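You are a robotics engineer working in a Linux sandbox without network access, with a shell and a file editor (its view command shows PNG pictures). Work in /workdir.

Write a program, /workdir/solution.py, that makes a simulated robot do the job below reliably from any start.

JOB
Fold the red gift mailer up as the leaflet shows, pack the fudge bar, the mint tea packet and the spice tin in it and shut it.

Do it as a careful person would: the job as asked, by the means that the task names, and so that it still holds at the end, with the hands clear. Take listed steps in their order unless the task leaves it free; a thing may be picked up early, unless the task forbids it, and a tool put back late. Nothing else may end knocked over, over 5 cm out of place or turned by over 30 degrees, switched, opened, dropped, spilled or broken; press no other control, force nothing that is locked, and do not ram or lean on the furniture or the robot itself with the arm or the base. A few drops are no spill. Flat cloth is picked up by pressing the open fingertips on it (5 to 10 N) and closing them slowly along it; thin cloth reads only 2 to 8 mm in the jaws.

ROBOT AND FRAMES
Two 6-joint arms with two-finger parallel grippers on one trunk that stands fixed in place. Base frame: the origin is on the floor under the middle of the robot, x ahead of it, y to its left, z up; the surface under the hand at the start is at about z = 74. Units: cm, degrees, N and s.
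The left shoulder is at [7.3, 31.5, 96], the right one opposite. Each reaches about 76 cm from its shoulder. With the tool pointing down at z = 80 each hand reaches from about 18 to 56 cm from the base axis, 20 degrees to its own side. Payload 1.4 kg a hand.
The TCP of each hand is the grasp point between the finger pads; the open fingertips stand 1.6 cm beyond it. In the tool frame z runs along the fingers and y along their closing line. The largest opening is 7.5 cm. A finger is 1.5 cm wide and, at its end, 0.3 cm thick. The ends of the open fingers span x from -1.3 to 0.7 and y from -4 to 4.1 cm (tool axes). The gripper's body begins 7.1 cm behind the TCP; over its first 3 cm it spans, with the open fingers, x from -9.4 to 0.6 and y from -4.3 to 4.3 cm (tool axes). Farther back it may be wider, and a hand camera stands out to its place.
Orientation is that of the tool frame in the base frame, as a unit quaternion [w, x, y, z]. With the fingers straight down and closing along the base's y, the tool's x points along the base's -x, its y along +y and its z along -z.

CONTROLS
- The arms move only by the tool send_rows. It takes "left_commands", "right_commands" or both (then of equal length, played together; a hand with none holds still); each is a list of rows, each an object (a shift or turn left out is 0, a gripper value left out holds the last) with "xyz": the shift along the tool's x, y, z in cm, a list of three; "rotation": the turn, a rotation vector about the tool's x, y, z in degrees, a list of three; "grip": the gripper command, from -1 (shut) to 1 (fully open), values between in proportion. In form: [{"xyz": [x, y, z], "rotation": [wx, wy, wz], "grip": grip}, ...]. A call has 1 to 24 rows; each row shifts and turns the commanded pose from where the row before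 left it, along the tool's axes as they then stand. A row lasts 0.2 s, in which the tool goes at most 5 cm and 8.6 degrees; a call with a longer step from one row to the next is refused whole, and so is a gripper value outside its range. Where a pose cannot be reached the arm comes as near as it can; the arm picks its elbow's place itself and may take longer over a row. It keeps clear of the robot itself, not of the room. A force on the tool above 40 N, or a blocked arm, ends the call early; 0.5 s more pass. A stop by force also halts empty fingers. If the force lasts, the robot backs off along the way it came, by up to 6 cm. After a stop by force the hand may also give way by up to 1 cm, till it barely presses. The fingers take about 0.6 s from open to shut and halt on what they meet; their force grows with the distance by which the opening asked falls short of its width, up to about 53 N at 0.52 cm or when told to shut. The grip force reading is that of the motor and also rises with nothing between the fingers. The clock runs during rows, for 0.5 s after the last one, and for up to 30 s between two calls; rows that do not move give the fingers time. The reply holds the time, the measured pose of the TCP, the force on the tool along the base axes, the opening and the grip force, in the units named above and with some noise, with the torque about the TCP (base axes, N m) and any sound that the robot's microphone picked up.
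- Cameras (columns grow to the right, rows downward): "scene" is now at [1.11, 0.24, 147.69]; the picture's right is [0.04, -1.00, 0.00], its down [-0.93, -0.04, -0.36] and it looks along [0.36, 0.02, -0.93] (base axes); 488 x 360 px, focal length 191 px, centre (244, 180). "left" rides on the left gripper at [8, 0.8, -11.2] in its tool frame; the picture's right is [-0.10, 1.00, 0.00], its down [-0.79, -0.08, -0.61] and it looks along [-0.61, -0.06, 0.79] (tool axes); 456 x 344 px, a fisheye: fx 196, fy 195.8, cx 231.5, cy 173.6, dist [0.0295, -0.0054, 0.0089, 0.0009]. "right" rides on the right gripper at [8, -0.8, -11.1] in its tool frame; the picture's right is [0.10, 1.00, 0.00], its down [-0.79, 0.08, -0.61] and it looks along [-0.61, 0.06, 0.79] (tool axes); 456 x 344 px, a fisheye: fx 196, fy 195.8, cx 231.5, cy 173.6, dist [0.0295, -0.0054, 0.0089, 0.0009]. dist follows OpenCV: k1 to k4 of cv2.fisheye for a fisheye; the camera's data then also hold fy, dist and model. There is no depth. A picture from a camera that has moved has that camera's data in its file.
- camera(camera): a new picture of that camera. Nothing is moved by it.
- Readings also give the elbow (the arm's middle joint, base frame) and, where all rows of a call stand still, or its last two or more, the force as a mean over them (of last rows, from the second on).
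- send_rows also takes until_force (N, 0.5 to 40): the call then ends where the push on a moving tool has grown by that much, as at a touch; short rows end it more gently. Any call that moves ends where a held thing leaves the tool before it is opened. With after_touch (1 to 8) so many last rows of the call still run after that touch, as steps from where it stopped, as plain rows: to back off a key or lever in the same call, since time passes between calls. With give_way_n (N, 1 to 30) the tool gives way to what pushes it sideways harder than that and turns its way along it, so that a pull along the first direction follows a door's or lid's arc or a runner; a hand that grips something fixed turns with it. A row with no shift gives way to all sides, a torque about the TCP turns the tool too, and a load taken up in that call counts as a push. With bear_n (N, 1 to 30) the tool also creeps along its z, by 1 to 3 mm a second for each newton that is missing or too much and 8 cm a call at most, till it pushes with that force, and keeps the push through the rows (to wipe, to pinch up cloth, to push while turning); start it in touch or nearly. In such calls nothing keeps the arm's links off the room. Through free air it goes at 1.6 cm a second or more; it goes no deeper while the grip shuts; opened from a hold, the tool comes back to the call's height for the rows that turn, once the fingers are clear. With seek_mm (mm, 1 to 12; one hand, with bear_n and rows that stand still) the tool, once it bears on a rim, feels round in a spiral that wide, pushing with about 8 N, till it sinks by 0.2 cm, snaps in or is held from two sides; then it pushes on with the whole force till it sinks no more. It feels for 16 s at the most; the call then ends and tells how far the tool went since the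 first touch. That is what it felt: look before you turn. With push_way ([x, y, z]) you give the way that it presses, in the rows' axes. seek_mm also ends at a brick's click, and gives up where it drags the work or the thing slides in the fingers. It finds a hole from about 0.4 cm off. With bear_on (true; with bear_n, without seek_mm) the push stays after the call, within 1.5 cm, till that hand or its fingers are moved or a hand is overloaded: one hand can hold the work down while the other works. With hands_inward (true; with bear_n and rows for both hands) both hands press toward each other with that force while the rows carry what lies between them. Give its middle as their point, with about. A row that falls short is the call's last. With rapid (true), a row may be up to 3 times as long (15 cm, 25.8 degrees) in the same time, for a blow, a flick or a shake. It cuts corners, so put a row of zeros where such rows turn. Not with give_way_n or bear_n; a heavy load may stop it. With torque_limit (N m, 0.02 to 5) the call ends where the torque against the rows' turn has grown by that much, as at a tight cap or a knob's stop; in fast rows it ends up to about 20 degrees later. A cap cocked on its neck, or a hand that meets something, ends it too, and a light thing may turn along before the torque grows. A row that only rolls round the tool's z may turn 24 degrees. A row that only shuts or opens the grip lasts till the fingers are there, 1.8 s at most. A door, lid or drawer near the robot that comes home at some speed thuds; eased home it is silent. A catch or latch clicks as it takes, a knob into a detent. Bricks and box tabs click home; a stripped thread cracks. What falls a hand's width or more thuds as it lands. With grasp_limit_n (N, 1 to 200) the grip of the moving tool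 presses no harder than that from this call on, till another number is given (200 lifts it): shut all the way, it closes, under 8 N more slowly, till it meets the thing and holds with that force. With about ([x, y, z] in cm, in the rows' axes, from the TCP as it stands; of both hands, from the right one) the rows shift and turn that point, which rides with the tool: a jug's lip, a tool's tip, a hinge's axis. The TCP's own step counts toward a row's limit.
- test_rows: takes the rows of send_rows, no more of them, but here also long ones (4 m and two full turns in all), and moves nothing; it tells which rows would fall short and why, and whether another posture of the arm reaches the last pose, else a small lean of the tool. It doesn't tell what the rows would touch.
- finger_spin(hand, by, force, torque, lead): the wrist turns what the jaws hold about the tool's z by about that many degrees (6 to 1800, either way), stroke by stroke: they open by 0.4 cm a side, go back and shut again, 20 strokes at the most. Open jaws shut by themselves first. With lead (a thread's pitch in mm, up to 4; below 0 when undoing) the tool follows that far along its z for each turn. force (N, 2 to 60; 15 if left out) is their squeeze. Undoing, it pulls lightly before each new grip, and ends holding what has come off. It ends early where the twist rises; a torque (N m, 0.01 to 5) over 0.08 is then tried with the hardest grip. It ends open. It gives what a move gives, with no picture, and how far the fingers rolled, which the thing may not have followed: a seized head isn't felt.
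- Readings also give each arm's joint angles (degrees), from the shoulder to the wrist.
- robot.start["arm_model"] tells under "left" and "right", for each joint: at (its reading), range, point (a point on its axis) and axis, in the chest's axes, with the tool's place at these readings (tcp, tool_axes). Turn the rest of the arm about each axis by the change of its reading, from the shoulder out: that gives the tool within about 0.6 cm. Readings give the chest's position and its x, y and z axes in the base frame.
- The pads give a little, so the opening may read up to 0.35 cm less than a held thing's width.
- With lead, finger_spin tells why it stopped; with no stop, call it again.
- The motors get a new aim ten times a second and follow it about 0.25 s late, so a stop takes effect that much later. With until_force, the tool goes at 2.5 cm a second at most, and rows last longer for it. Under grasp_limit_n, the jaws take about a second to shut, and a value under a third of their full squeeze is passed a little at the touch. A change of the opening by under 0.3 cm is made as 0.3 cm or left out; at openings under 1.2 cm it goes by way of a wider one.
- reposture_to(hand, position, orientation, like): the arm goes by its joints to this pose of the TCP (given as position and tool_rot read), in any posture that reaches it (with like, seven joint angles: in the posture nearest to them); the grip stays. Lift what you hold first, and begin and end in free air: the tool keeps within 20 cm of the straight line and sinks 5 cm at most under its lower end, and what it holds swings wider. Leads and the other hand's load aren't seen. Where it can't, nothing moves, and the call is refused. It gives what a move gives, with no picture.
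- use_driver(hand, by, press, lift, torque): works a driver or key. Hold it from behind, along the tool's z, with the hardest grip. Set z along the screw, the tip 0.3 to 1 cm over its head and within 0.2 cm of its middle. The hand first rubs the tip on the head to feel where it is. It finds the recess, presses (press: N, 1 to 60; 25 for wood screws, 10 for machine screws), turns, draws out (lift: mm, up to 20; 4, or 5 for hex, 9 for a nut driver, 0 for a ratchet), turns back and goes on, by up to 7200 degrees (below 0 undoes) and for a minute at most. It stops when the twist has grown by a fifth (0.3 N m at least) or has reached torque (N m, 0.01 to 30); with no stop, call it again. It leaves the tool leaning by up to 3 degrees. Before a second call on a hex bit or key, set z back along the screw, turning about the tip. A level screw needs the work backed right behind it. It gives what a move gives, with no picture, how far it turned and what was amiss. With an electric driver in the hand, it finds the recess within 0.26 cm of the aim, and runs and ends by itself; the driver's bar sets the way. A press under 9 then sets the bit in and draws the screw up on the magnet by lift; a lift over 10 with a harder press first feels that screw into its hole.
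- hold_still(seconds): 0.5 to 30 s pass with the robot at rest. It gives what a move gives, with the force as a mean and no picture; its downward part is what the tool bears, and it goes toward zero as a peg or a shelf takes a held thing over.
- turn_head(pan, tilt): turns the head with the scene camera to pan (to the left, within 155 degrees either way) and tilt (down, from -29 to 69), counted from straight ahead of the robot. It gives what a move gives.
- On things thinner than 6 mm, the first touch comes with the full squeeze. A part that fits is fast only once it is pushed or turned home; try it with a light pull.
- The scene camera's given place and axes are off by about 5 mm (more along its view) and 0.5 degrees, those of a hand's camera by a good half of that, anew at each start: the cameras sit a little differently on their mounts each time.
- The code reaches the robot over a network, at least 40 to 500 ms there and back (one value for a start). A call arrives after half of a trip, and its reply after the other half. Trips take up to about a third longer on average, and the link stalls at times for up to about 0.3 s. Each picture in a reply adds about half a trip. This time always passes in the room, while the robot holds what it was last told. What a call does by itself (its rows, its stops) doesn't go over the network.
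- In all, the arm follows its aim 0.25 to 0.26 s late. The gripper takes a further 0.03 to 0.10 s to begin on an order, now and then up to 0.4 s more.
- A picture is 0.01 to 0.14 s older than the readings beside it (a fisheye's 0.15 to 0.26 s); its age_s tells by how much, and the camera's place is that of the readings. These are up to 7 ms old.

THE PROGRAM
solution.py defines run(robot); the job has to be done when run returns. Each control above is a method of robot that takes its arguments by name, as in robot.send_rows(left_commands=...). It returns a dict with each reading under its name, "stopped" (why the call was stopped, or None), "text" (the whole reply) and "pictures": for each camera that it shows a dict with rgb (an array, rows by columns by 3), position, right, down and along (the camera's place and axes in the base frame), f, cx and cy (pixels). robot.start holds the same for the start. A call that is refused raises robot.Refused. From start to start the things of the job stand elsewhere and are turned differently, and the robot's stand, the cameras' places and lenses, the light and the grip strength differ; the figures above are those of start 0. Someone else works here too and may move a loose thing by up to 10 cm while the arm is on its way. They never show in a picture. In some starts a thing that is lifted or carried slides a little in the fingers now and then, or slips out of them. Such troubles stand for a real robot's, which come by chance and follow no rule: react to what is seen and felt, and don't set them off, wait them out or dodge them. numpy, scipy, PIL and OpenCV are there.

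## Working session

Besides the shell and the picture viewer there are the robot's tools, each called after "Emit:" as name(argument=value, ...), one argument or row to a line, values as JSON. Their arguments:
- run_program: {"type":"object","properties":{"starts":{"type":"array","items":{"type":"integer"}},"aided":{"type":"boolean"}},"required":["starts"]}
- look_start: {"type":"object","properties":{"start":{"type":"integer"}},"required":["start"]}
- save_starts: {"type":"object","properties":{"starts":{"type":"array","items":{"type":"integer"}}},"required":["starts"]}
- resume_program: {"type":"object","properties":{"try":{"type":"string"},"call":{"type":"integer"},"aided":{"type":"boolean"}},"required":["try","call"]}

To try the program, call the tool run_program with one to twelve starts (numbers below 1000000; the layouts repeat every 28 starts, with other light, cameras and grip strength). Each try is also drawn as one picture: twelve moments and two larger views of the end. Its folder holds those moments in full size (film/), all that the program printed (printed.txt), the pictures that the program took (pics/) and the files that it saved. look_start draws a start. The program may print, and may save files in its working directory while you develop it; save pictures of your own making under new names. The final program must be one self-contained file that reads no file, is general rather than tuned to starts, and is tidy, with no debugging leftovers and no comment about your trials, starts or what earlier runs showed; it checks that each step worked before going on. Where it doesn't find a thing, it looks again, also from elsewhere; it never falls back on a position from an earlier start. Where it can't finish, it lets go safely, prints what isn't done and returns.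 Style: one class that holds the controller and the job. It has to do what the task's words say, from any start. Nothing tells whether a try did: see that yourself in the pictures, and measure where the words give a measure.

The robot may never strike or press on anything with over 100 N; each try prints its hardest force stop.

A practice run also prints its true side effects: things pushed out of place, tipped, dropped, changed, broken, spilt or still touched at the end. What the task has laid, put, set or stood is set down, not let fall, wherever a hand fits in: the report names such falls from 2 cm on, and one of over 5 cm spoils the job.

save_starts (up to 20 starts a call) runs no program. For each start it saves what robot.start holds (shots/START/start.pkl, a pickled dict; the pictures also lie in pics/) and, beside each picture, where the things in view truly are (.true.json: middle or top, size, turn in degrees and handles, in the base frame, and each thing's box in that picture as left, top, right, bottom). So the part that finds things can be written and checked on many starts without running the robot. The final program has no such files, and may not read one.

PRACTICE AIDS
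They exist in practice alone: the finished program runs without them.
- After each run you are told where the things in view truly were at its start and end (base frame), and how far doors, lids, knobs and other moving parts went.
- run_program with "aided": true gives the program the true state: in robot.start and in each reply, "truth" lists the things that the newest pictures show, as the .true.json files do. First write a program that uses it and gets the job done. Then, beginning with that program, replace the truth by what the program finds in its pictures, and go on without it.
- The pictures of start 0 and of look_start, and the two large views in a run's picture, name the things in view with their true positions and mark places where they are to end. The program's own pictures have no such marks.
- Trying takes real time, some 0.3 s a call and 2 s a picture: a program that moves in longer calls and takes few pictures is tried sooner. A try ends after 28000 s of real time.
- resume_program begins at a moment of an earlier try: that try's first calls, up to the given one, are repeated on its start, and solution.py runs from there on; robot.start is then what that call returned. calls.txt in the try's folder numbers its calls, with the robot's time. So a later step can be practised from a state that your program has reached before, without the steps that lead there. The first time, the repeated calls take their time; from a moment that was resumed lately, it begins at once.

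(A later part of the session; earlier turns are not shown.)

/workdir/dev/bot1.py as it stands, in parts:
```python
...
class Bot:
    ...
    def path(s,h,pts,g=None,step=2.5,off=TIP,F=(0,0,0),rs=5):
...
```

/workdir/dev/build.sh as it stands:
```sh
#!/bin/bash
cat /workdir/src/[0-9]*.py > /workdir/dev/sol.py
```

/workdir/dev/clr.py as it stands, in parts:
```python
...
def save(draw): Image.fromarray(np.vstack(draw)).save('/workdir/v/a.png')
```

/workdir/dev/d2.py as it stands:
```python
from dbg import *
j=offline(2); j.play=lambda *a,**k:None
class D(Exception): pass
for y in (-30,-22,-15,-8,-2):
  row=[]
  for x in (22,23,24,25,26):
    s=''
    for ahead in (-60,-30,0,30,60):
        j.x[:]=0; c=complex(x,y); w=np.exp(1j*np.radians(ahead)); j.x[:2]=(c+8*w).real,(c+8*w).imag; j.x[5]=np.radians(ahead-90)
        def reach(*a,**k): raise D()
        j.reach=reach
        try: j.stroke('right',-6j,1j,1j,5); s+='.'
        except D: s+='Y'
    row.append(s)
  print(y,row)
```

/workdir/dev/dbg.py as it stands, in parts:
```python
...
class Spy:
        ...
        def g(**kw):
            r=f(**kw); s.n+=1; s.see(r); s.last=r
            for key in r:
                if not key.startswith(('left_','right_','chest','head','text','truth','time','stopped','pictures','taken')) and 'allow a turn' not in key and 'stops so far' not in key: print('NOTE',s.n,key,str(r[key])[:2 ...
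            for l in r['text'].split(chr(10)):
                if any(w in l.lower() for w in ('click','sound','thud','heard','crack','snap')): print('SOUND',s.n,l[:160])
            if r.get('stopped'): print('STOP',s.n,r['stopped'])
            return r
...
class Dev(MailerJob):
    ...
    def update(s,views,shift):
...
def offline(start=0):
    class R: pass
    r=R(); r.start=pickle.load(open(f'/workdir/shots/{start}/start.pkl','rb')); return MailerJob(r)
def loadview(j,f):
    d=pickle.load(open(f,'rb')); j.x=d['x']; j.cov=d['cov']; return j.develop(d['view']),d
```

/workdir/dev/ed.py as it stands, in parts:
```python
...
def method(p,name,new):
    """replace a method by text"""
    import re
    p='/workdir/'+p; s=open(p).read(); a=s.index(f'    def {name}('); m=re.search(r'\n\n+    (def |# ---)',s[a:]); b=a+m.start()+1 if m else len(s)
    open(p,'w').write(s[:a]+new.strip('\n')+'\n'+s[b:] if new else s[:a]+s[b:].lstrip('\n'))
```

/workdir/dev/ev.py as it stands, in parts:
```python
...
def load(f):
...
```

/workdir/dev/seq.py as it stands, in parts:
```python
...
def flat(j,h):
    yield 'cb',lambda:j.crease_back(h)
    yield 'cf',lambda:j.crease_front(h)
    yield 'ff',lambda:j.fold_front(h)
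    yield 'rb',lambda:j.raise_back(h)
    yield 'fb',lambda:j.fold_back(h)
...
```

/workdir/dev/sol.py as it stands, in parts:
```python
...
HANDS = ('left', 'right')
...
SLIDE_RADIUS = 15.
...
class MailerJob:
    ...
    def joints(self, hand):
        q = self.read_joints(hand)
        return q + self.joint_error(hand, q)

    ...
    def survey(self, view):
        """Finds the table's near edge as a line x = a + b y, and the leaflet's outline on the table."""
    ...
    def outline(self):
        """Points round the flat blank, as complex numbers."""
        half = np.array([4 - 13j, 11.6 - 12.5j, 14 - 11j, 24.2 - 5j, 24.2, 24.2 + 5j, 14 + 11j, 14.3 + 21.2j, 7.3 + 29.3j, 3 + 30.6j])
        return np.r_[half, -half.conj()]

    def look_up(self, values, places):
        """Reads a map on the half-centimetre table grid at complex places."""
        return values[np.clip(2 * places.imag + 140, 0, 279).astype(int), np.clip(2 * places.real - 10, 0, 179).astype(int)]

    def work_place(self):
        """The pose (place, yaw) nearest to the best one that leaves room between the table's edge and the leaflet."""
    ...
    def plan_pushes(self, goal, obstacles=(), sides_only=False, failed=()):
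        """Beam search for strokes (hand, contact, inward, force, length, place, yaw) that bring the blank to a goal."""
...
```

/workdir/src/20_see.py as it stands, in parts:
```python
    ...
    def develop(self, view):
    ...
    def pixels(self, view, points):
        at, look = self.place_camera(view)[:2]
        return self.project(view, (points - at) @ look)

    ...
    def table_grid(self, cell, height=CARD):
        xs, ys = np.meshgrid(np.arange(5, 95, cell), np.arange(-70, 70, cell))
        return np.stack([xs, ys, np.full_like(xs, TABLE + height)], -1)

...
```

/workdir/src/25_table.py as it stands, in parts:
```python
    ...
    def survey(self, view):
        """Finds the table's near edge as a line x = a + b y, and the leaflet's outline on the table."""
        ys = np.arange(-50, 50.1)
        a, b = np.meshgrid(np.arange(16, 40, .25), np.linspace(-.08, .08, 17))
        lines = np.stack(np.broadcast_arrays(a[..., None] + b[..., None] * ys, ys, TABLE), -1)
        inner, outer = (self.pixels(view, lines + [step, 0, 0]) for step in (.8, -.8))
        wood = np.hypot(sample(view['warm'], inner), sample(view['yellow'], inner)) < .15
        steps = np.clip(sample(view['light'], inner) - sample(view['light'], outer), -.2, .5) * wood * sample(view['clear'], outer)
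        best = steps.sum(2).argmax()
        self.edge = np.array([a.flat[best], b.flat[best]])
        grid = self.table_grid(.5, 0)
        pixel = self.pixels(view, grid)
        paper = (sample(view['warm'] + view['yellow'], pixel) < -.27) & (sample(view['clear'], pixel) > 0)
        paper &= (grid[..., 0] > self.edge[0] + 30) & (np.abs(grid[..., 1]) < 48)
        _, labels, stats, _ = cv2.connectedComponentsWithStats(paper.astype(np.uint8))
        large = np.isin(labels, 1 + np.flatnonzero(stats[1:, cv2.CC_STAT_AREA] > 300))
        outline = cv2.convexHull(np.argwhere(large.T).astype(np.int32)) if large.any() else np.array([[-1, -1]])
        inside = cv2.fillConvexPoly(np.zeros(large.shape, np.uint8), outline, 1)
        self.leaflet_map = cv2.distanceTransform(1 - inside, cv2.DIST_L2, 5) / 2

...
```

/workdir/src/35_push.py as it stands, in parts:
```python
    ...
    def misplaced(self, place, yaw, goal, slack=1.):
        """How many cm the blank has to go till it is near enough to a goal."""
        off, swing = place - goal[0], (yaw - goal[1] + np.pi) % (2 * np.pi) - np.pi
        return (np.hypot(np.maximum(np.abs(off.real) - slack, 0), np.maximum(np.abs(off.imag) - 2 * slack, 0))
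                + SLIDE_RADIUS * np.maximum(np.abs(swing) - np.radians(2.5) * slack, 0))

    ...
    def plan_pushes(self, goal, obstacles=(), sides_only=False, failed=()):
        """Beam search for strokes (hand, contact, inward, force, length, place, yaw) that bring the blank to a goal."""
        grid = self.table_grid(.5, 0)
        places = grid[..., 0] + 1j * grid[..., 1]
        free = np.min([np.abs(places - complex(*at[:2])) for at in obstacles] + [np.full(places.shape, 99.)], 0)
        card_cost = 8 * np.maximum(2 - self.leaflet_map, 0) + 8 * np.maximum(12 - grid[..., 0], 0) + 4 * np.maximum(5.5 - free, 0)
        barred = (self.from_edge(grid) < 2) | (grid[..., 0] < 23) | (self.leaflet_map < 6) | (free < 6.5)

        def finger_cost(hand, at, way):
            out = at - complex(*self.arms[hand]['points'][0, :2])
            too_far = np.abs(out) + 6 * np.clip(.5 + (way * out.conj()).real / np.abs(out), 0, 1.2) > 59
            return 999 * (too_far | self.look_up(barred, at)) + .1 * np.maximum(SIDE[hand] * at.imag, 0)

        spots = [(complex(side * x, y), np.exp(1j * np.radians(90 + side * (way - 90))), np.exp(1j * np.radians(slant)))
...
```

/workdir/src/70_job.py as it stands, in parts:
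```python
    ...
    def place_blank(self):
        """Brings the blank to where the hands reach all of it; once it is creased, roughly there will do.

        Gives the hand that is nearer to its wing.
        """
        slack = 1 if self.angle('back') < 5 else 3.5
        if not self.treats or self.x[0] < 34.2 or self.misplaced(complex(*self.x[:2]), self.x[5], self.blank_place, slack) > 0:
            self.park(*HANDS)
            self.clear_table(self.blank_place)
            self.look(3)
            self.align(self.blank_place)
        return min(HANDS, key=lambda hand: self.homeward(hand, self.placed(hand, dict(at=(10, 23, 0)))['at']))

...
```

```bash
cd /workdir/dev; sed -i "s/j.stroke('right',-6j,1j,1j,5)/j.stroke('right',*np.array([-6j,1j,1j]),5)/" d2.py; python3 d2.py; cat > d3.py <<'EOF'
from dbg import *
import sys
for run in sys.argv[1].split():
    d=sorted(glob.glob(f'/workdir/runs/{run}/l[0-9]*.pkl'))[0]; st=pickle.load(open(f'/workdir/runs/{run}/m_end.pkl','rb'))['state']
    j=offline(int(run.split('start')[1])); j.__dict__.update({k:st[k] for k in ('edge','leaflet_map','blank_place','treats')}); j.x=pickle.load(open(d,'rb'))['x']
    t0=time.time(); p=j.plan_pushes(j.blank_place,j.treats.values())
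    print(run,j.x[:2].round(1),round(np.degrees(j.x[5])),len(p),np.round(j.plan_cost,1),'%.1fs'%(time.time()-t0),[(h[0],complex(np.round(c)),float(l)) for h,c,_,_,l,_,_ in p][:6])
EOF
python3 d3.py "$(cd ../runs; ls -d 090*)"
```

```text
-30 ['.YYY.', 'YYYY.', 'YYYYY', 'YYYYY', 'YYYYY']
-22 ['.YYY.', 'YYYY.', 'YYYYY', 'YYYYY', 'YYYYY']
-15 ['.YYY.', 'YYYY.', 'YYYYY', 'YYYYY', 'YYYYY']
-8 ['.YYY.', 'YYYYY', 'YYYYY', 'YYYYY', 'YYYYY']
-2 ['.YYY.', 'YYYYY', 'YYYYY', 'YYYYY', 'YYYYY']
090_start0 [31.7  8.9] 251 3 [11.8  0. ] 0.1s [('r', (14+20j), 9.0), ('l', (-24-3j), 13.0), ('l', (-17-5j), 6.0)]
090_start1 [ 36.7 -14.5] 31 6 [25.4  0. ] 0.2s [('r', (17+5j), 13.0), ('l', (-7+26j), 9.0), ('r', (-8-13j), 13.0), ('r', (-3-13j), 13.0), ('r', (24-3j), 13.0), ('l', (-14+20j), 13.0)]
090_start10 [49.1  0.8] 357 5 [23.6  0. ] 0.1s [('l', (12+22j), 6.0), ('r', (14-9j), 13.0), ('l', (-14+20j), 13.0), ('r', (22+5j), 13.0), ('l', (-17-5j), 9.0)]
090_start2 [32.4 10.7] 278 14 [46.1 13.8] 0.4s [('l', (-14+9j), 2.0), ('l', (-24+3j), 6.0), ('l', (-22+5j), 2.0), ('r', (17-5j), 6.0), ('r', (24-3j), 2.0), ('r', (17-5j), 2.0)]
090_start22 [36.3  7.1] 284 2 [7.1 0. ] 0.0s [('l', (-14+9j), 9.0), ('l', (-14+20j), 2.0)]
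090_start23 [52.7  1.6] 101 8 [36.5  0. ] 0.3s [('l', (17-5j), 13.0), ('l', (22-5j), 9.0), ('l', (17-5j), 13.0), ('r', (-2+31j), 13.0), ('l', (8-13j), 13.0), ('r', (7+26j), 13.0)]
090_start4 [40.5 14.3] 250 2 [11.5  0. ] 0.0s [('l', (-24+3j), 6.0), ('l', (-14-9j), 13.0)]
090_start5 [41.5 -3. ] 291 2 [7.2 0. ] 0.0s [('r', (22+5j), 9.0), ('l', (-17-5j), 3.5)]
```

```bash
cd /workdir; grep -h bias runs/090*/out.txt | cut -c1-110 | sed 's/np.complex128//; s/np.float64.*//'; cd dev; python3 - <<'EOF'
from dbg import *
d=pickle.load(open(sorted(glob.glob('/workdir/runs/090_start2/l*.pkl'))[3],'rb'))
Image.fromarray(cv2.resize(d['views'][0]['rgb'][40:300,60:430],None,fx=2,fy=2)).save('/tmp/a.png')
EOF
```

```text
bias [-0.36 -0.28 -0.94] edge [19.5  0. ] place ((38+1j), 
bias [-0.93 -0.22 -0.27] edge [19.25  0.  ] place ((37.5+0j), 
bias [ 0.93 -0.62 -0.56] edge [21.5   0.01] place ((39+0j), 
bias [-0.01  0.07  0.27] edge [18.75 -0.01] place ((39+0j), 
bias [ 0.46 -0.96 -1.95] edge [25.    0.03] place ((39+0j), 
bias [-0.05 -0.55 -0.79] edge [20.5   0.01] place ((36+0j), 
bias [-1.66  0.55  1.33] edge [28.5  -0.04] place ((39+0j), 
bias [-0.8   0.68  0.92] edge [24.25 -0.02] place ((39+0j), 
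```

View /tmp/a.png

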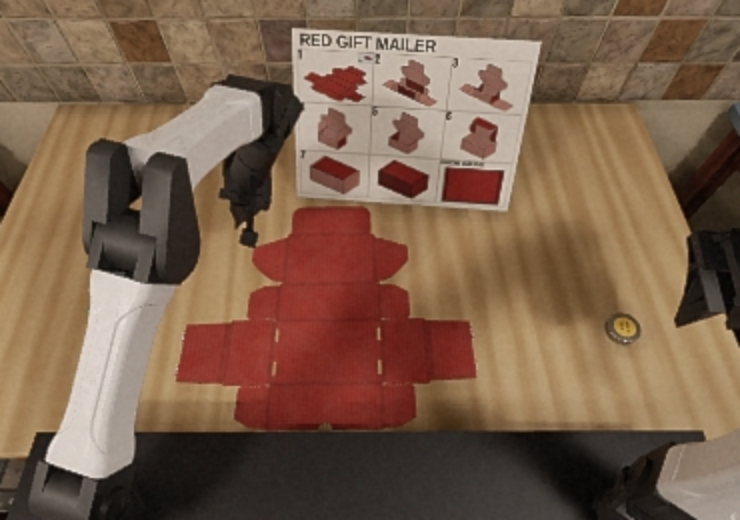

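```bash
cd /workdir/dev; python3 - <<'EOF'
from dbg import *
import json
for s in range(28):
    j=offline(s); v=dict(j.robot.start['pictures']['scene'],name='scene'); v['at']=np.array(v['position'],float); v['axes']=Rotation.from_matrix(np.column_stack([v['right'],v['down'],v['along']])).as_matrix(); v['error']=np.zeros(7); v['arms']={h:(j.joints(h),7.5) for h in HANDS}
    j.survey(j.develop(v)); g=j.table_grid(.5,0); m=j.leaflet_map==0; P=g[m]; p,yaw=j.work_place()
    c=p+np.exp(1j*yaw)*j.outline()
    print(s,'edge %.0f'%j.edge[0],'leaf x %.0f y %.0f..%.0f'%(P[:,0].min(),P[P[:,0]<P[:,0].min()+5,1].min(),P[P[:,0]<P[:,0].min()+5,1].max()) if len(P) else '',p,round(np.degrees(yaw)),'gap %.1f'%j.look_up(j.leaflet_map,c).min(),end=' | ' if s%2==0 else '\n')
EOF
python3 -c "
import json,glob
for s in (2,7):
  for t in json.load(open(glob.glob(f'/workdir/shots/{s}/pics/*scene.true.json')[0])):
    if isinstance(t,dict) and 'mailer' not in t['name']: print(s,{k:t[k] for k in t if k in('name','centre','size','yaw')})
"
```

```text
0 edge 21 leaf x 62 y -48..-22 (38+1j) -90 gap 2.0 | 1 edge 21 leaf x 73 y -20..12 (39+0j) -90 gap 3.5
2 edge 18 leaf x 52 y -48..-42 (39+0j) -90 gap 16.6 | 3 edge 18 leaf x 51 y -48..-28 (39+0j) -90 gap 0.0
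4 edge 30 leaf x 64 y -48..-28 (40.5+0j) -94 gap 4.1 | 5 edge 25 leaf x 76 y -10..14 (39+0j) -90 gap 7.6
6 edge 30 leaf x 81 y -20..10 (40+0j) -94 gap 11.3 | 7 edge 20 leaf x 68 y -4..24 (39-5j) -98 gap 2.1
8 edge 18 leaf x 62 y -21..-2 (39+0j) -90 gap 0.0 | 9 edge 31 leaf x 82 y -24..10 (42+0j) -98 gap 9.9
10 edge 22 leaf x 74 y -20..23 (39+0j) -90 gap 6.0 | 11 edge 25 leaf x 77 y -14..30 (39+0j) -90 gap 7.5
12 edge 26 leaf x 77 y -14..22 (39+0j) -90 gap 8.5 | 13 edge 24 leaf x 71 y -4..29 (39-1j) -90 gap 2.0
14 edge 20 leaf x 52 y -48..-32 (35.5+6j) -90 gap 2.1 | 15 edge 21 leaf x 72 y -15..8 (39+0j) -90 gap 3.6
16 edge 20 leaf x 62 y -48..-14 (36.5+2j) -90 gap 2.0 | 17 edge 20 leaf x 65 y -48..22 (35.5+0j) -90 gap 2.0
18 edge 29 leaf x 81 y -2..19 (39.5+0j) -90 gap 11.1 | 19 edge 26 leaf x 76 y -10..24 (39+0j) -90 gap 8.1
20 edge 25 leaf x 71 y -48..6 (39+0j) -90 gap 5.5 | 21 edge 29 leaf x 76 y -48..34 (39.5+0j) -90 gap 5.5
22 edge 24 leaf x 60 y -48..-18 (35.5+5j) -90 gap 2.0 | 23 edge 22 leaf x 70 y -6..8 (37.5-1j) -90 gap 2.0
24 edge 21 leaf x 66 y -48..10 (39+0j) -90 gap 0.0 | 25 edge 30 leaf x 86 y 0..31 (41+0j) -94 gap 15.2
26 edge 25 leaf x 82 y -19..24 (39+0j) -90 gap 12.5 | 27 edge 19 leaf x 60 y -48..26 (39+0j) -90 gap 0.0
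```

```bash
cd /workdir/dev; python3 - <<'EOF'
from dbg import *
ims=[]
for run in sorted(glob.glob('/workdir/runs/090*')):
    s=int(run.split('start')[1]); st=pickle.load(open(run+'/m_end.pkl','rb'))['state']; j=offline(s)
    f=[f for f in sorted(glob.glob(run+'/p0*_scene.pkl'))][1]; v,d=loadview(j,f); j.x=st['x']; j.leaflet_map=st['leaflet_map']; j.edge=st['edge']
    g=j.table_grid(.5,0); P=g[j.leaflet_map==0]; p,yaw=st['blank_place']
    print(s,'leaf x %.1f y %.0f..%.0f'%(P[:,0].min(),P[P[:,0]<P[:,0].min()+5,1].min(),P[P[:,0]<P[:,0].min()+5,1].max()),p,'gap %.1f'%j.look_up(j.leaflet_map,p+np.exp(1j*yaw)*j.outline()).min(),[k for k in d['truth'] if 'leaf' in k or 'treats' in k])
    if s in (2,22):
        px=j.pixels(v,g); im=cv2.remap(v['rgb'],px[...,0].astype(np.float32),px[...,1].astype(np.float32),cv2.INTER_LINEAR)
        cs,_=cv2.findContours((j.leaflet_map==0).astype(np.uint8),cv2.RETR_LIST,cv2.CHAIN_APPROX_SIMPLE); cv2.drawContours(im,cs,-1,(0,255,0),1)
        for x in (20,40,60,70): im[::4,int((x-5)*2)]=(0,0,255)
        ims.append(cv2.resize(np.rot90(im,1)[:,::-1].copy(),None,fx=2.4,fy=2.4))
Image.fromarray(np.hstack(ims)).save('/tmp/a.png')
EOF
```

```text
0 leaf x 68.5 y -27..16 (38+1j) gap 2.0 []
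1 leaf x 69.0 y -22..22 (37.5+0j) gap 2.0 []
10 leaf x 73.0 y -21..22 (39+0j) gap 4.6 []
2 leaf x 62.0 y -29..14 (39+0j) gap 0.0 []
22 leaf x 75.5 y -12..26 (39+0j) gap 8.5 []
23 leaf x 68.5 y -35..7 (36+0j) gap 2.0 []
4 leaf x 80.0 y -16..27 (39+0j) gap 11.5 []
5 leaf x 72.0 y 2..28 (39+0j) gap 6.6 []
```

View /tmp/a.png

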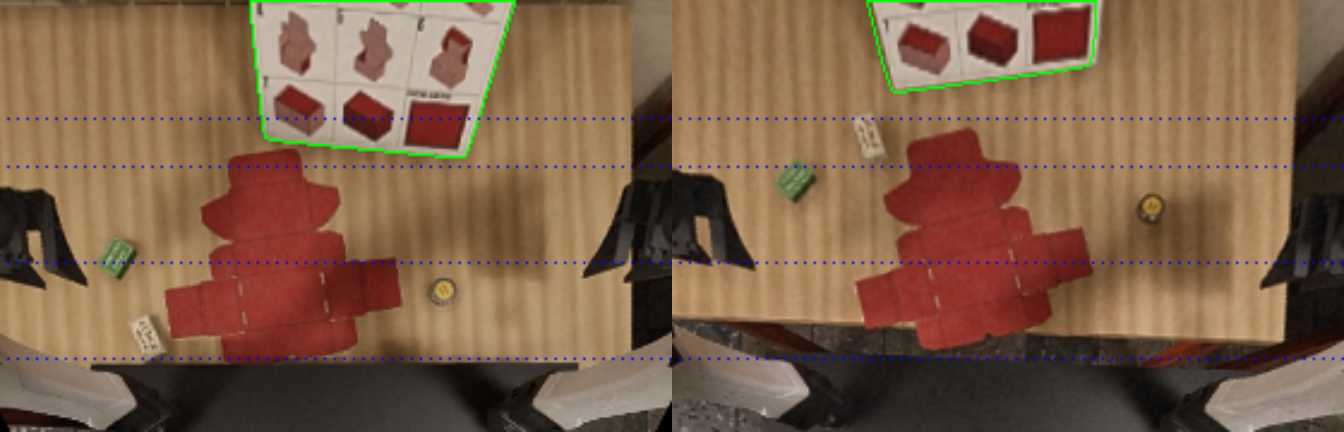

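```bash
cd /workdir; cat > /tmp/e3.py <<'EOF'
import sys; sys.path.insert(0,'/workdir/dev'); from ed import *
sub('src/25_table.py',"self.leaflet_map = cv2.distanceTransform(1 - inside, cv2.DIST_L2, 5) / 2","self.leaflet_map = (cv2.distanceTransform(1 - inside, cv2.DIST_L2, 5) - cv2.distanceTransform(inside, cv2.DIST_L2, 5)) / 2")
method('src/35_push.py','work_place','''    def leaflet_gap(self, place, yaw):
        return self.look_up(self.leaflet_map, place[..., None] + np.exp(1j * yaw)[..., None] * self.outline()).min(-1)

    def work_place(self):
        """The pose (place, yaw) nearest to the best one that leaves room between the table's edge and the leaflet."""
        x, y, yaw = np.meshgrid(np.arange(35, 44, .5), np.arange(-6, 6.1), [-90, -94, -98])
        gap = self.leaflet_gap(x + 1j * y, np.radians(yaw))
        cost = (np.abs(x - 39) + .2 * np.abs(y) + .1 * (-90 - yaw) + 5 * np.maximum(x - 39.5 + (yaw + 90) / 2.5, 0)
                + 3 * np.maximum(self.edge[0] + 10.5 - x, 0) + 3 * np.maximum(1.5 - gap, 0))
        best = cost.argmin()
        return x.flat[best] + 1j * y.flat[best], np.radians(yaw.flat[best])
''')
sub('src/35_push.py',"""                + SLIDE_RADIUS * np.maximum(np.abs(swing) - np.radians(2.5) * slack, 0))""","""                + SLIDE_RADIUS * np.maximum(np.abs(swing) - np.radians(2.5) * slack, 0) + np.maximum(34.4 - place.real, 0))""",
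"        card_cost = 8 * np.maximum(2 - self.leaflet_map, 0)","        gap = min(self.leaflet_gap(*goal) - .8, 2)\n        card_cost = 8 * np.maximum(gap - self.leaflet_map, 0)")
sub('src/70_job.py',"self.x[0] < 34.2 or ","")
EOF
python3 /tmp/e3.py; bash dev/build.sh; cd dev; sed -i "s/    t0=time.time(); p=/    j.leaflet_map=j.leaflet_map-cv2.distanceTransform((j.leaflet_map==0).astype(np.uint8),cv2.DIST_L2,5)\/2; j.blank_place=j.work_place(); print(j.blank_place[0],round(np.degrees(j.blank_place[1])),end=' '); t0=time.time(); p=/" d3.py; python3 d3.py "090_start2 090_start0 090_start23"; python3 seq.py "[(33.5,6,-90),(34.3,6,-90),(34.3,8,-94),(34.3,7,-87)]" 2>&1 | cut -c1-170 | tail -30
```

```text
(35+6j) -94 090_start2 [32.4 10.7] 278 2 [7. 0.] 0.1s [('l', (-14+9j), 6.0), ('l', (-22-5j), 3.5)]
(38.5+1j) -90 090_start0 [31.7  8.9] 251 3 [13.5  0. ] 0.1s [('l', (14+20j), 13.0), ('l', (-24+0j), 13.0), ('l', (-22-5j), 6.0)]
(36.5+0j) -90 090_start23 [52.7  1.6] 101 8 [34.  0.] 0.2s [('r', (-24+3j), 9.0), ('l', (17-5j), 13.0), ('l', (22-5j), 13.0), ('l', (8-13j), 13.0), ('r', (7+26j), 13.0), ('r', (7+26j), 13.0)]
(33.5, 6, -90) 
(34.3, 6, -90) 
(34.3, 8, -94) 
(34.3, 7, -87) 
```

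```bash
cd /workdir/dev; python3 seq.py "[(31,0,-90),(39,0,-90),(42,0,-98)]" 2>&1 | cut -c1-250 | tail; sed -i 's/^            if r.get(.stopped.): print(.STOP.,s.n,r\[.stopped.\])/            if r.get("stopped"): print("STOP",s.n,r["stopped"][:60],r["left_wrist_force"],r["right_wrist_force"])/' dbg.py; grep -c 'STOP",s.n' dbg.py
```

```text
(31, 0, -90) 
(39, 0, -90) 
(42, 0, -98) 
1
```

Emit:
run_program(
  starts=[0,1,2,3,5,6,7,9,10,13,22,27],
  aided=true,
)

```text
start 0: the program ran to its end; ended at 1012 s after 536 calls; force stops 0; side effects: treats front is still touched; picture: runs/091_start0/film.png
truly, at the start (base frame, cm): red gift mailer middle [32.0, 9.2, 74.1], turned -108.0 degrees; fudge bar middle [42.1, 36.6, 74.9], turned 139.0 degrees; red gift mailer inside top [32.4, 9.0, 74.3], turned -108.0 degrees; mint tea packet middle [54.6, 30.0, 74.9], turned -149.0 degrees; spice tin middle [58.2, -20.1, 74.9], turned -178.0 degrees; red gift mailer right outer wall middle [28.0, -3.2, 74.1], turned to -0.0 degrees (shut 90.0, open 0.0); red gift mailer right wall top middle [26.8, -7.0, 74.1], turned to 0.0 degrees (shut 90.0, open 0.0); red gift mailer right inner wall middle [25.6, -10.7, 74.1], turned to 0.0 degrees (shut 90.0, open 0.0); red gift mailer right front ear middle [19.7, 1.0, 74.1], turned to -0.0 degrees (shut 90.0, open 0.0); red gift mailer right back ear middle [37.2, -4.6, 74.1], turned to 0.0 degrees (shut 90.0, open 0.0); red gift mailer front wall middle [23.2, 12.0, 74.1], turned to -0.0 degrees (shut 90.0, open 0.0); red gift mailer back wall middle [40.9, 6.3, 74.1], turned to -0.0 degrees (shut 90.0, open 0.0); red gift mailer right lid wing middle [46.2, -6.9, 74.1], turned to 0.0 degrees (shut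 90.0, open 0.0); red gift mailer lid middle [49.6, 3.5, 74.1], turned to -0.0 degrees (shut 90.0, open 0.0); red gift mailer left front ear middle [26.8, 22.9, 74.1], turned to -0.0 degrees (shut 90.0, open 0.0); red gift mailer left outer wall middle [36.0, 21.5, 74.1], turned to -0.0 degrees (shut 90.0, open 0.0)
truly, at the end (base frame, cm): red gift mailer middle [39.8, 1.4, 74.1], turned -90.0 degrees; fudge bar middle [39.7, 4.1, 75.2], turned 179.0 degrees; red gift mailer inside top [40.2, 1.4, 74.3], turned -90.0 degrees; mint tea packet middle [40.1, -1.6, 75.2], turned -179.0 degrees; spice tin middle [40.5, 1.5, 77.0], turned 172.0 degrees; red gift mailer front wall middle [34.2, 1.3, 77.8], turned to 91.1 degrees (shut 90.0, open 0.0); red gift mailer right inner wall middle [39.9, -7.3, 78.0], turned to 98.9 degrees (shut 90.0, open 0.0); red gift mailer right outer wall middle [39.9, -8.0, 77.8], turned to 89.7 degrees (shut 90.0, open 0.0); red gift mailer right wall top middle [39.9, -7.7, 81.5], turned to 80.4 degrees (shut 90.0, open 0.0); red gift mailer back wall middle [45.5, 1.4, 77.8], turned to 89.3 degrees (shut 90.0, open 0.0); red gift mailer left inner wall middle [39.8, 10.0, 78.0], turned to 99.2 degrees (shut 90.0, open 0.0); red gift mailer left wall top middle [39.8, 10.4, 81.5], turned to 80.1 degrees (shut 90.0, open 0.0); red gift mailer left outer wall middle [39.8, 10.7, 77.8], turned to 89.7 degrees (shut 90.0, open 0.0); red gift mailer left lid wing middle [47.4, 12.3, 86.6], turned to 11.4 degrees (shut 90.0, open 0.0); red gift mailer lid middle [48.0, 1.4, 86.4], turned to -25.8 degrees (shut 90.0, open 0.0); red gift mailer right lid wing middle [48.1, -9.5, 86.3], turned to -0.1 degrees (shut 90.0, open 0.0)
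truly, parts that move: red gift mailer right outer wall turns from 90 (shut) to 0 (open) degrees: -0 at the start, -1.5 to 90.4 on the way, 89.7 at the end; red gift mailer right wall top turns from 90 (shut) to 0 (open) degrees: 0 at the start, -0.2 to 98 on the way, 80.4 at the end; red gift mailer right inner wall turns from 90 (shut) to 0 (open) degrees: 0 at the start, 0 to 110 on the way, 98.9 at the end; red gift mailer right front ear turns from 90 (shut) to 0 (open) degrees: -0 at the start, -8.3 to 155.9 on the way, 89.5 at the end; red gift mailer right back ear turns from 90 (shut) to 0 (open) degrees: 0 at the start, -43.3 to 153.8 on the way, 89.5 at the end; red gift mailer front wall turns from 90 (shut) to 0 (open) degrees: -0 at the start, -0 to 139.1 on the way, 91.1 at the end; red gift mailer back wall turns from 90 (shut) to 0 (open) degrees: -0 at the start, -0 to 161.3 on the way, 89.3 at the end; red gift mailer right lid wing turns from 90 (shut) to 0 (open) degrees: 0 at the start, -0.1 to 0 on the way, -0.1 at the end

start 1: the program ran to its end; ended at 976 s after 539 calls; force stops 0; side effects: treats front is still touched; picture: runs/091_start1/film.png
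truly, at the start (base frame, cm): red gift mailer middle [37.6, -14.2, 74.1], turned 31.0 degrees; fudge bar middle [45.9, 25.7, 74.9], turned -28.0 degrees; red gift mailer inside top [37.4, -13.9, 74.3], turned 31.0 degrees; mint tea packet middle [32.8, 25.8, 74.9], turned -66.0 degrees; spice tin middle [37.2, -45.2, 74.9], turned 127.0 degrees; red gift mailer left outer wall middle [26.5, -21.0, 74.1], turned to -0.0 degrees (shut 90.0, open 0.0); red gift mailer left back ear middle [23.0, -12.4, 74.1], turned to 0.0 degrees (shut 90.0, open 0.0); red gift mailer left wall top middle [23.1, -23.1, 74.1], turned to 0.0 degrees (shut 90.0, open 0.0); red gift mailer right lid wing middle [37.4, 7.1, 74.1], turned to 0.0 degrees (shut 90.0, open 0.0); red gift mailer back wall middle [32.8, -6.3, 74.1], turned to -0.0 degrees (shut 90.0, open 0.0); red gift mailer tuck flap middle [23.5, 9.0, 74.1], turned to -0.0 degrees (shut 90.0, open 0.0); red gift mailer left front ear middle [32.5, -28.1, 74.1], turned to -0.0 degrees (shut 90.0, open 0.0); red gift mailer left inner wall middle [19.7, -25.1, 74.1], turned to 0.0 degrees (shut 90.0, open 0.0); red gift mailer lid middle [28.1, 1.5, 74.1], turned to -0.0 degrees (shut 90.0, open 0.0); red gift mailer front wall middle [42.4, -22.2, 74.1], turned to 0.0 degrees (shut 90.0, open 0.0); red gift mailer left lid wing middle [18.8, -4.2, 74.1], turned to 0.0 degrees (shut 90.0, open 0.0)
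truly, at the end (base frame, cm): red gift mailer middle [40.4, 0.3, 74.1], turned -89.0 degrees; fudge bar middle [40.4, 2.9, 75.2], turned 1.0 degrees; red gift mailer inside top [40.8, 0.3, 74.3], turned -89.0 degrees; mint tea packet middle [40.5, -2.7, 75.2], turned 1.0 degrees; spice tin middle [40.2, 0.2, 77.0], turned 159.0 degrees; red gift mailer front wall middle [34.9, 0.2, 77.8], turned to 91.1 degrees (shut 90.0, open 0.0); red gift mailer right inner wall middle [40.6, -8.4, 78.0], turned to 99.0 degrees (shut 90.0, open 0.0); red gift mailer right outer wall middle [40.6, -9.1, 77.8], turned to 89.7 degrees (shut 90.0, open 0.0); red gift mailer right wall top middle [40.6, -8.8, 81.5], turned to 80.4 degrees (shut 90.0, open 0.0); red gift mailer back wall middle [46.1, 0.4, 77.8], turned to 89.3 degrees (shut 90.0, open 0.0); red gift mailer left inner wall middle [40.3, 8.9, 78.0], turned to 99.0 degrees (shut 90.0, open 0.0); red gift mailer left wall top middle [40.3, 9.3, 81.5], turned to 80.4 degrees (shut 90.0, open 0.0); red gift mailer left outer wall middle [40.3, 9.6, 77.8], turned to 89.7 degrees (shut 90.0, open 0.0); red gift mailer left lid wing middle [48.1, 11.3, 86.5], turned to 11.7 degrees (shut 90.0, open 0.0); red gift mailer lid middle [48.9, 0.4, 86.2], turned to -28.6 degrees (shut 90.0, open 0.0); red gift mailer right lid wing middle [49.3, -10.5, 86.0], turned to -6.8 degrees (shut 90.0, open 0.0)
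truly, parts that move: red gift mailer left outer wall turns from 90 (shut) to 0 (open) degrees: -0 at the start, -1.6 to 90.5 on the way, 89.7 at the end; red gift mailer left back ear turns from 90 (shut) to 0 (open) degrees: 0 at the start, -39.4 to 158.9 on the way, 89.5 at the end; red gift mailer left wall top turns from 90 (shut) to 0 (open) degrees: 0 at the start, -0.3 to 98 on the way, 80.4 at the end; red gift mailer right lid wing turns from 90 (shut) to 0 (open) degrees: 0 at the start, -21 to 3.6 on the way, -6.8 at the end; red gift mailer back wall turns from 90 (shut) to 0 (open) degrees: -0 at the start, -0 to 160.7 on the way, 89.3 at the end; red gift mailer tuck flap turns from 90 (shut) to 0 (open) degrees: -0 at the start, -0.3 to 125.7 on the way, 65.7 at the end; red gift mailer left front ear turns from 90 (shut) to 0 (open) degrees: -0 at the start, -8.3 to 151.9 on the way, 89.5 at the end; red gift mailer left inner wall turns from 90 (shut) to 0 (open) degrees: 0 at the start, -0.1 to 108.7 on the way, 99 at the end

start 2: the program ran to its end; ended at 1071 s after 605 calls; force stops 1, the hardest at 40 N; side effects: treats front is still touched; picture: runs/091_start2/film.png
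truly, at the start (base frame, cm): red gift mailer middle [32.4, 10.6, 74.1], turned -82.0 degrees; fudge bar middle [23.9, 38.5, 74.9], turned -154.0 degrees; red gift mailer inside top [32.8, 10.7, 74.3], turned -82.0 degrees; mint tea packet middle [40.3, 44.9, 74.9], turned -33.0 degrees; spice tin middle [33.3, -22.5, 74.9], turned -150.0 degrees; red gift mailer left inner wall middle [29.5, 31.3, 74.1], turned to 0.0 degrees (shut 90.0, open 0.0); red gift mailer left wall top middle [30.1, 27.4, 74.1], turned to 0.0 degrees (shut 90.0, open 0.0); red gift mailer right front ear middle [24.9, -2.1, 74.1], turned to -0.0 degrees (shut 90.0, open 0.0); red gift mailer left outer wall middle [30.6, 23.5, 74.1], turned to -0.0 degrees (shut 90.0, open 0.0); red gift mailer front wall middle [23.2, 9.3, 74.1], turned to -0.0 degrees (shut 90.0, open 0.0); red gift mailer right outer wall middle [34.1, -2.3, 74.1], turned to -0.0 degrees (shut 90.0, open 0.0); red gift mailer left front ear middle [21.7, 20.8, 74.1], turned to -0.0 degrees (shut 90.0, open 0.0); red gift mailer right wall top middle [34.7, -6.2, 74.1], turned to 0.0 degrees (shut 90.0, open 0.0); red gift mailer right inner wall middle [35.2, -10.1, 74.1], turned to 0.0 degrees (shut 90.0, open 0.0); red gift mailer left back ear middle [39.9, 23.3, 74.1], turned to 0.0 degrees (shut 90.0, open 0.0); red gift mailer right back ear middle [43.0, 0.4, 74.1], turned to 0.0 degrees (shut 90.0, open 0.0)
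truly, at the end (base frame, cm): red gift mailer middle [39.2, -0.5, 74.1], turned -90.0 degrees; fudge bar middle [38.7, 2.2, 75.2], turned 180.0 degrees; mint tea packet middle [38.4, -3.4, 75.2], turned -1.0 degrees; spice tin middle [39.5, -0.6, 77.0], turned -164.0 degrees; red gift mailer front wall middle [33.6, -0.5, 77.8], turned to 90.8 degrees (shut 90.0, open 0.0); red gift mailer left inner wall middle [39.2, 8.1, 78.0], turned to 99.4 degrees (shut 90.0, open 0.0); red gift mailer left outer wall middle [39.2, 8.8, 77.8], turned to 89.7 degrees (shut 90.0, open 0.0); red gift mailer left wall top middle [39.2, 8.5, 81.5], turned to 79.9 degrees (shut 90.0, open 0.0); red gift mailer back wall middle [44.9, -0.5, 77.8], turned to 89.5 degrees (shut 90.0, open 0.0); red gift mailer right inner wall middle [39.2, -9.2, 78.0], turned to 98.8 degrees (shut 90.0, open 0.0); red gift mailer left lid wing middle [45.0, 7.2, 87.5], turned to 100.0 degrees (shut 90.0, open 0.0); red gift mailer right wall top middle [39.2, -9.5, 81.5], turned to 80.5 degrees (shut 90.0, open 0.0); red gift mailer right outer wall middle [39.2, -9.9, 77.8], turned to 89.7 degrees (shut 90.0, open 0.0); red gift mailer right lid wing middle [46.8, -11.4, 86.6], turned to 13.9 degrees (shut 90.0, open 0.0); red gift mailer lid middle [47.4, -0.5, 86.3], turned to -26.9 degrees (shut 90.0, open 0.0); red gift mailer tuck flap middle [47.6, -0.5, 93.6], turned to 71.4 degrees (shut 90.0, open 0.0)
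truly, parts that move: red gift mailer left inner wall turns from 90 (shut) to 0 (open) degrees: 0 at the start, 0 to 110.8 on the way, 99.4 at the end; red gift mailer left wall top turns from 90 (shut) to 0 (open) degrees: 0 at the start, 0 to 99 on the way, 79.9 at the end; red gift mailer right front ear turns from 90 (shut) to 0 (open) degrees: -0 at the start, -7.3 to 160.4 on the way, 89.5 at the end; red gift mailer left outer wall turns from 90 (shut) to 0 (open) degrees: -0 at the start, -0 to 90.4 on the way, 89.7 at the end; red gift mailer front wall turns from 90 (shut) to 0 (open) degrees: -0 at the start, -0 to 138.7 on the way, 90.8 at the end; red gift mailer right outer wall turns from 90 (shut) to 0 (open) degrees: -0 at the start, -1.4 to 90.6 on the way, 89.7 at the end; red gift mailer left front ear turns from 90 (shut) to 0 (open) degrees: -0 at the start, -7.3 to 156.5 on the way, 89.6 at the end; red gift mailer right wall top turns from 90 (shut) to 0 (open) degrees: 0 at the start, -0.4 to 97.7 on the way, 80.5 at the end

start 3: the program ran to its end; ended at 104 s after 93 calls; force stops 0; side effects: none; picture: runs/091_start3/film.png
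truly, at the start (base frame, cm): red gift mailer middle [32.0, 8.9, 74.1], turned -81.0 degrees; fudge bar middle [33.2, 46.3, 74.9], turned -52.0 degrees; red gift mailer inside top [32.3, 8.9, 74.3], turned -81.0 degrees; mint tea packet middle [22.3, 45.7, 74.9], turned 142.0 degrees; spice tin middle [32.0, -22.1, 74.9], turned -170.0 degrees; red gift mailer right front ear middle [24.7, -3.9, 74.1], turned to -0.0 degrees (shut 90.0, open 0.0); red gift mailer front wall middle [22.8, 7.4, 74.1], turned to 0.0 degrees (shut 90.0, open 0.0); red gift mailer right outer wall middle [34.0, -4.0, 74.1], turned to -0.0 degrees (shut 90.0, open 0.0); red gift mailer right wall top middle [34.6, -7.9, 74.1], turned to 0.0 degrees (shut 90.0, open 0.0); red gift mailer left inner wall middle [28.7, 29.5, 74.1], turned to 0.0 degrees (shut 90.0, open 0.0); red gift mailer right inner wall middle [35.2, -11.8, 74.1], turned to 0.0 degrees (shut 90.0, open 0.0); red gift mailer right back ear middle [42.8, -1.1, 74.1], turned to 0.0 degrees (shut 90.0, open 0.0); red gift mailer left wall top middle [29.3, 25.6, 74.1], turned to 0.0 degrees (shut 90.0, open 0.0); red gift mailer back wall middle [41.2, 10.3, 74.1], turned to -0.0 degrees (shut 90.0, open 0.0); red gift mailer left front ear middle [21.1, 18.8, 74.1], turned to -0.0 degrees (shut 90.0, open 0.0); red gift mailer left outer wall middle [29.9, 21.7, 74.1], turned to -0.0 degrees (shut 90.0, open 0.0)
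truly, at the end (base frame, cm): red gift mailer middle [32.0, 8.9, 74.1], turned -81.0 degrees; fudge bar middle [33.2, 46.3, 74.9], turned -52.0 degrees; red gift mailer inside top [32.3, 8.9, 74.3], turned -81.0 degrees; mint tea packet middle [22.3, 45.7, 74.9], turned 142.0 degrees; spice tin middle [32.0, -22.1, 74.9], turned -170.0 degrees; red gift mailer left inner wall middle [28.7, 29.5, 74.1], turned to 0.0 degrees (shut 90.0, open 0.0); red gift mailer left wall top middle [29.3, 25.6, 74.1], turned to 0.0 degrees (shut 90.0, open 0.0); red gift mailer left outer wall middle [29.9, 21.7, 74.1], turned to -0.0 degrees (shut 90.0, open 0.0); red gift mailer left back ear middle [39.2, 21.6, 74.1], turned to 0.0 degrees (shut 90.0, open 0.0); red gift mailer left front ear middle [21.1, 18.8, 74.1], turned to -0.0 degrees (shut 90.0, open 0.0); red gift mailer left lid wing middle [48.4, 22.5, 74.1], turned to 0.0 degrees (shut 90.0, open 0.0); red gift mailer right inner wall middle [35.2, -11.8, 74.1], turned to 0.0 degrees (shut 90.0, open 0.0); red gift mailer back wall middle [41.2, 10.3, 74.1], turned to -0.0 degrees (shut 90.0, open 0.0); red gift mailer right wall top middle [34.6, -7.9, 74.1], turned to 0.0 degrees (shut 90.0, open 0.0); red gift mailer front wall middle [22.8, 7.4, 74.1], turned to 0.0 degrees (shut 90.0, open 0.0); red gift mailer lid middle [50.2, 11.7, 74.1], turned to -0.0 degrees (shut 90.0, open 0.0)
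truly, parts that move: red gift mailer right front ear turns from 90 (shut) to 0 (open) degrees: -0 at the start, -0 to -0 on the way, -0 at the end; red gift mailer front wall turns from 90 (shut) to 0 (open) degrees: 0 at the start, 0 to 0 on the way, 0 at the end; red gift mailer right outer wall turns from 90 (shut) to 0 (open) degrees: -0 at the start, -0 to -0 on the way, -0 at the end; red gift mailer right wall top turns from 90 (shut) to 0 (open) degrees: 0 at the start, 0 to 0 on the way, 0 at the end; red gift mailer left inner wall turns from 90 (shut) to 0 (open) degrees: 0 at the start, 0 to 0 on the way, 0 at the end; red gift mailer right inner wall turns from 90 (shut) to 0 (open) degrees: 0 at the start, 0 to 0 on the way, 0 at the end; red gift mailer right back ear turns from 90 (shut) to 0 (open) degrees: 0 at the start, 0 to 0 on the way, 0 at the end; red gift mailer left wall top turns from 90 (shut) to 0 (open) degrees: 0 at the start, 0 to 0 on the way, 0 at the end

start 5: the program ran to its end; ended at 312 s after 234 calls; force stops 0; side effects: none; picture: runs/091_start5/film.png
truly, at the start (base frame, cm): red gift mailer middle [42.3, -3.7, 74.1], turned -69.0 degrees; fudge bar middle [47.4, 34.4, 74.9], turned -78.0 degrees; red gift mailer inside top [42.7, -3.5, 74.3], turned -69.0 degrees; mint tea packet middle [53.6, 23.7, 74.9], turned -162.0 degrees; spice tin middle [46.4, -38.4, 74.9], turned -138.0 degrees; red gift mailer left inner wall middle [35.0, 15.9, 74.1], turned to 0.0 degrees (shut 90.0, open 0.0); red gift mailer left wall top middle [36.3, 12.2, 74.1], turned to 0.0 degrees (shut 90.0, open 0.0); red gift mailer left outer wall middle [37.7, 8.5, 74.1], turned to -0.0 degrees (shut 90.0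, open 0.0); red gift mailer left front ear middle [29.7, 3.9, 74.1], turned to -0.0 degrees (shut 90.0, open 0.0); red gift mailer front wall middle [33.6, -6.9, 74.1], turned to -0.0 degrees (shut 90.0, open 0.0); red gift mailer right front ear middle [37.8, -17.7, 74.1], turned to -0.0 degrees (shut 90.0, open 0.0); red gift mailer left back ear middle [46.8, 10.3, 74.1], turned to 0.0 degrees (shut 90.0, open 0.0); red gift mailer right outer wall middle [46.9, -15.8, 74.1], turned to -0.0 degrees (shut 90.0, open 0.0); red gift mailer right wall top middle [48.3, -19.6, 74.1], turned to 0.0 degrees (shut 90.0, open 0.0); red gift mailer back wall middle [51.0, -0.4, 74.1], turned to -0.0 degrees (shut 90.0, open 0.0); red gift mailer right inner wall middle [49.6, -23.2, 74.1], turned to 0.0 degrees (shut 90.0, open 0.0)
truly, at the end (base frame, cm): red gift mailer middle [42.3, -3.7, 74.1], turned -69.0 degrees; fudge bar middle [47.4, 34.4, 74.9], turned -82.0 degrees; red gift mailer inside top [42.7, -3.5, 74.3], turned -69.0 degrees; mint tea packet middle [53.6, 23.7, 74.9], turned -162.0 degrees; spice tin middle [46.4, -38.4, 74.9], turned -138.0 degrees; red gift mailer right front ear middle [37.8, -17.7, 74.1], turned to -0.0 degrees (shut 90.0, open 0.0); red gift mailer left inner wall middle [35.0, 15.9, 74.1], turned to 0.0 degrees (shut 90.0, open 0.0); red gift mailer right inner wall middle [49.6, -23.2, 74.1], turned to 0.0 degrees (shut 90.0, open 0.0); red gift mailer right wall top middle [48.3, -19.6, 74.1], turned to 0.0 degrees (shut 90.0, open 0.0); red gift mailer left wall top middle [36.3, 12.2, 74.1], turned to 0.0 degrees (shut 90.0, open 0.0); red gift mailer right outer wall middle [46.9, -15.8, 74.1], turned to -0.0 degrees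 (shut 90.0, open 0.0); red gift mailer left outer wall middle [37.7, 8.5, 74.1], turned to -0.0 degrees (shut 90.0, open 0.0); red gift mailer left back ear middle [46.8, 10.3, 74.1], turned to 0.0 degrees (shut 90.0, open 0.0); red gift mailer front wall middle [33.6, -6.9, 74.1], turned to -0.0 degrees (shut 90.0, open 0.0); red gift mailer left front ear middle [29.7, 3.9, 74.1], turned to -0.0 degrees (shut 90.0, open 0.0); red gift mailer left lid wing middle [55.7, 13.0, 74.1], turned to 0.0 degrees (shut 90.0, open 0.0)
truly, parts that move: red gift mailer left inner wall turns from 90 (shut) to 0 (open) degrees: 0 at the start, 0 to 0 on the way, 0 at the end; red gift mailer left wall top turns from 90 (shut) to 0 (open) degrees: 0 at the start, 0 to 0 on the way, 0 at the end; red gift mailer left outer wall turns from 90 (shut) to 0 (open) degrees: -0 at the start, -0 to -0 on the way, -0 at the end; red gift mailer left front ear turns from 90 (shut) to 0 (open) degrees: -0 at the start, -0 to -0 on the way, -0 at the end; red gift mailer front wall turns from 90 (shut) to 0 (open) degrees: -0 at the start, -0 to -0 on the way, -0 at the end; red gift mailer right front ear turns from 90 (shut) to 0 (open) degrees: -0 at the start, -0 to -0 on the way, -0 at the end; red gift mailer left back ear turns from 90 (shut) to 0 (open) degrees: 0 at the start, 0 to 0 on the way, 0 at the end; red gift mailer right outer wall turns from 90 (shut) to 0 (open) degrees: -0 at the start, -0 to -0 on the way, -0 at the end

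start 6: the program ran to its end; ended at 1387 s after 667 calls; force stops 0; side effects: treats front is still touched; picture: runs/091_start6/film.png
truly, at the start (base frame, cm): red gift mailer middle [48.0, -14.6, 74.1], turned -140.0 degrees; fudge bar middle [53.0, 24.5, 74.9], turned 93.0 degrees; red gift mailer inside top [48.2, -14.9, 74.3], turned -140.0 degrees; mint tea packet middle [70.3, 13.3, 74.9], turned 30.0 degrees; spice tin middle [41.9, -40.2, 74.9], turned 91.0 degrees; red gift mailer right inner wall middle [32.0, -28.1, 74.1], turned to 0.0 degrees (shut 90.0, open 0.0); red gift mailer right wall top middle [35.0, -25.5, 74.1], turned to 0.0 degrees (shut 90.0, open 0.0); red gift mailer right outer wall middle [38.1, -23.0, 74.1], turned to -0.0 degrees (shut 90.0, open 0.0); red gift mailer right front ear middle [33.3, -15.0, 74.1], turned to -0.0 degrees (shut 90.0, open 0.0); red gift mailer right back ear middle [45.1, -29.0, 74.1], turned to 0.0 degrees (shut 90.0, open 0.0); red gift mailer front wall middle [42.0, -7.5, 74.1], turned to 0.0 degrees (shut 90.0, open 0.0); red gift mailer left front ear middle [50.8, -0.1, 74.1], turned to -0.0 degrees (shut 90.0, open 0.0); red gift mailer back wall middle [54.0, -21.7, 74.1], turned to -0.0 degrees (shut 90.0, open 0.0); red gift mailer right lid wing middle [51.6, -35.7, 74.1], turned to 0.0 degrees (shut 90.0, open 0.0); red gift mailer lid middle [59.9, -28.6, 74.1], turned to -0.0 degrees (shut 90.0, open 0.0); red gift mailer left outer wall middle [57.9, -6.1, 74.1], turned to -0.0 degrees (shut 90.0, open 0.0)
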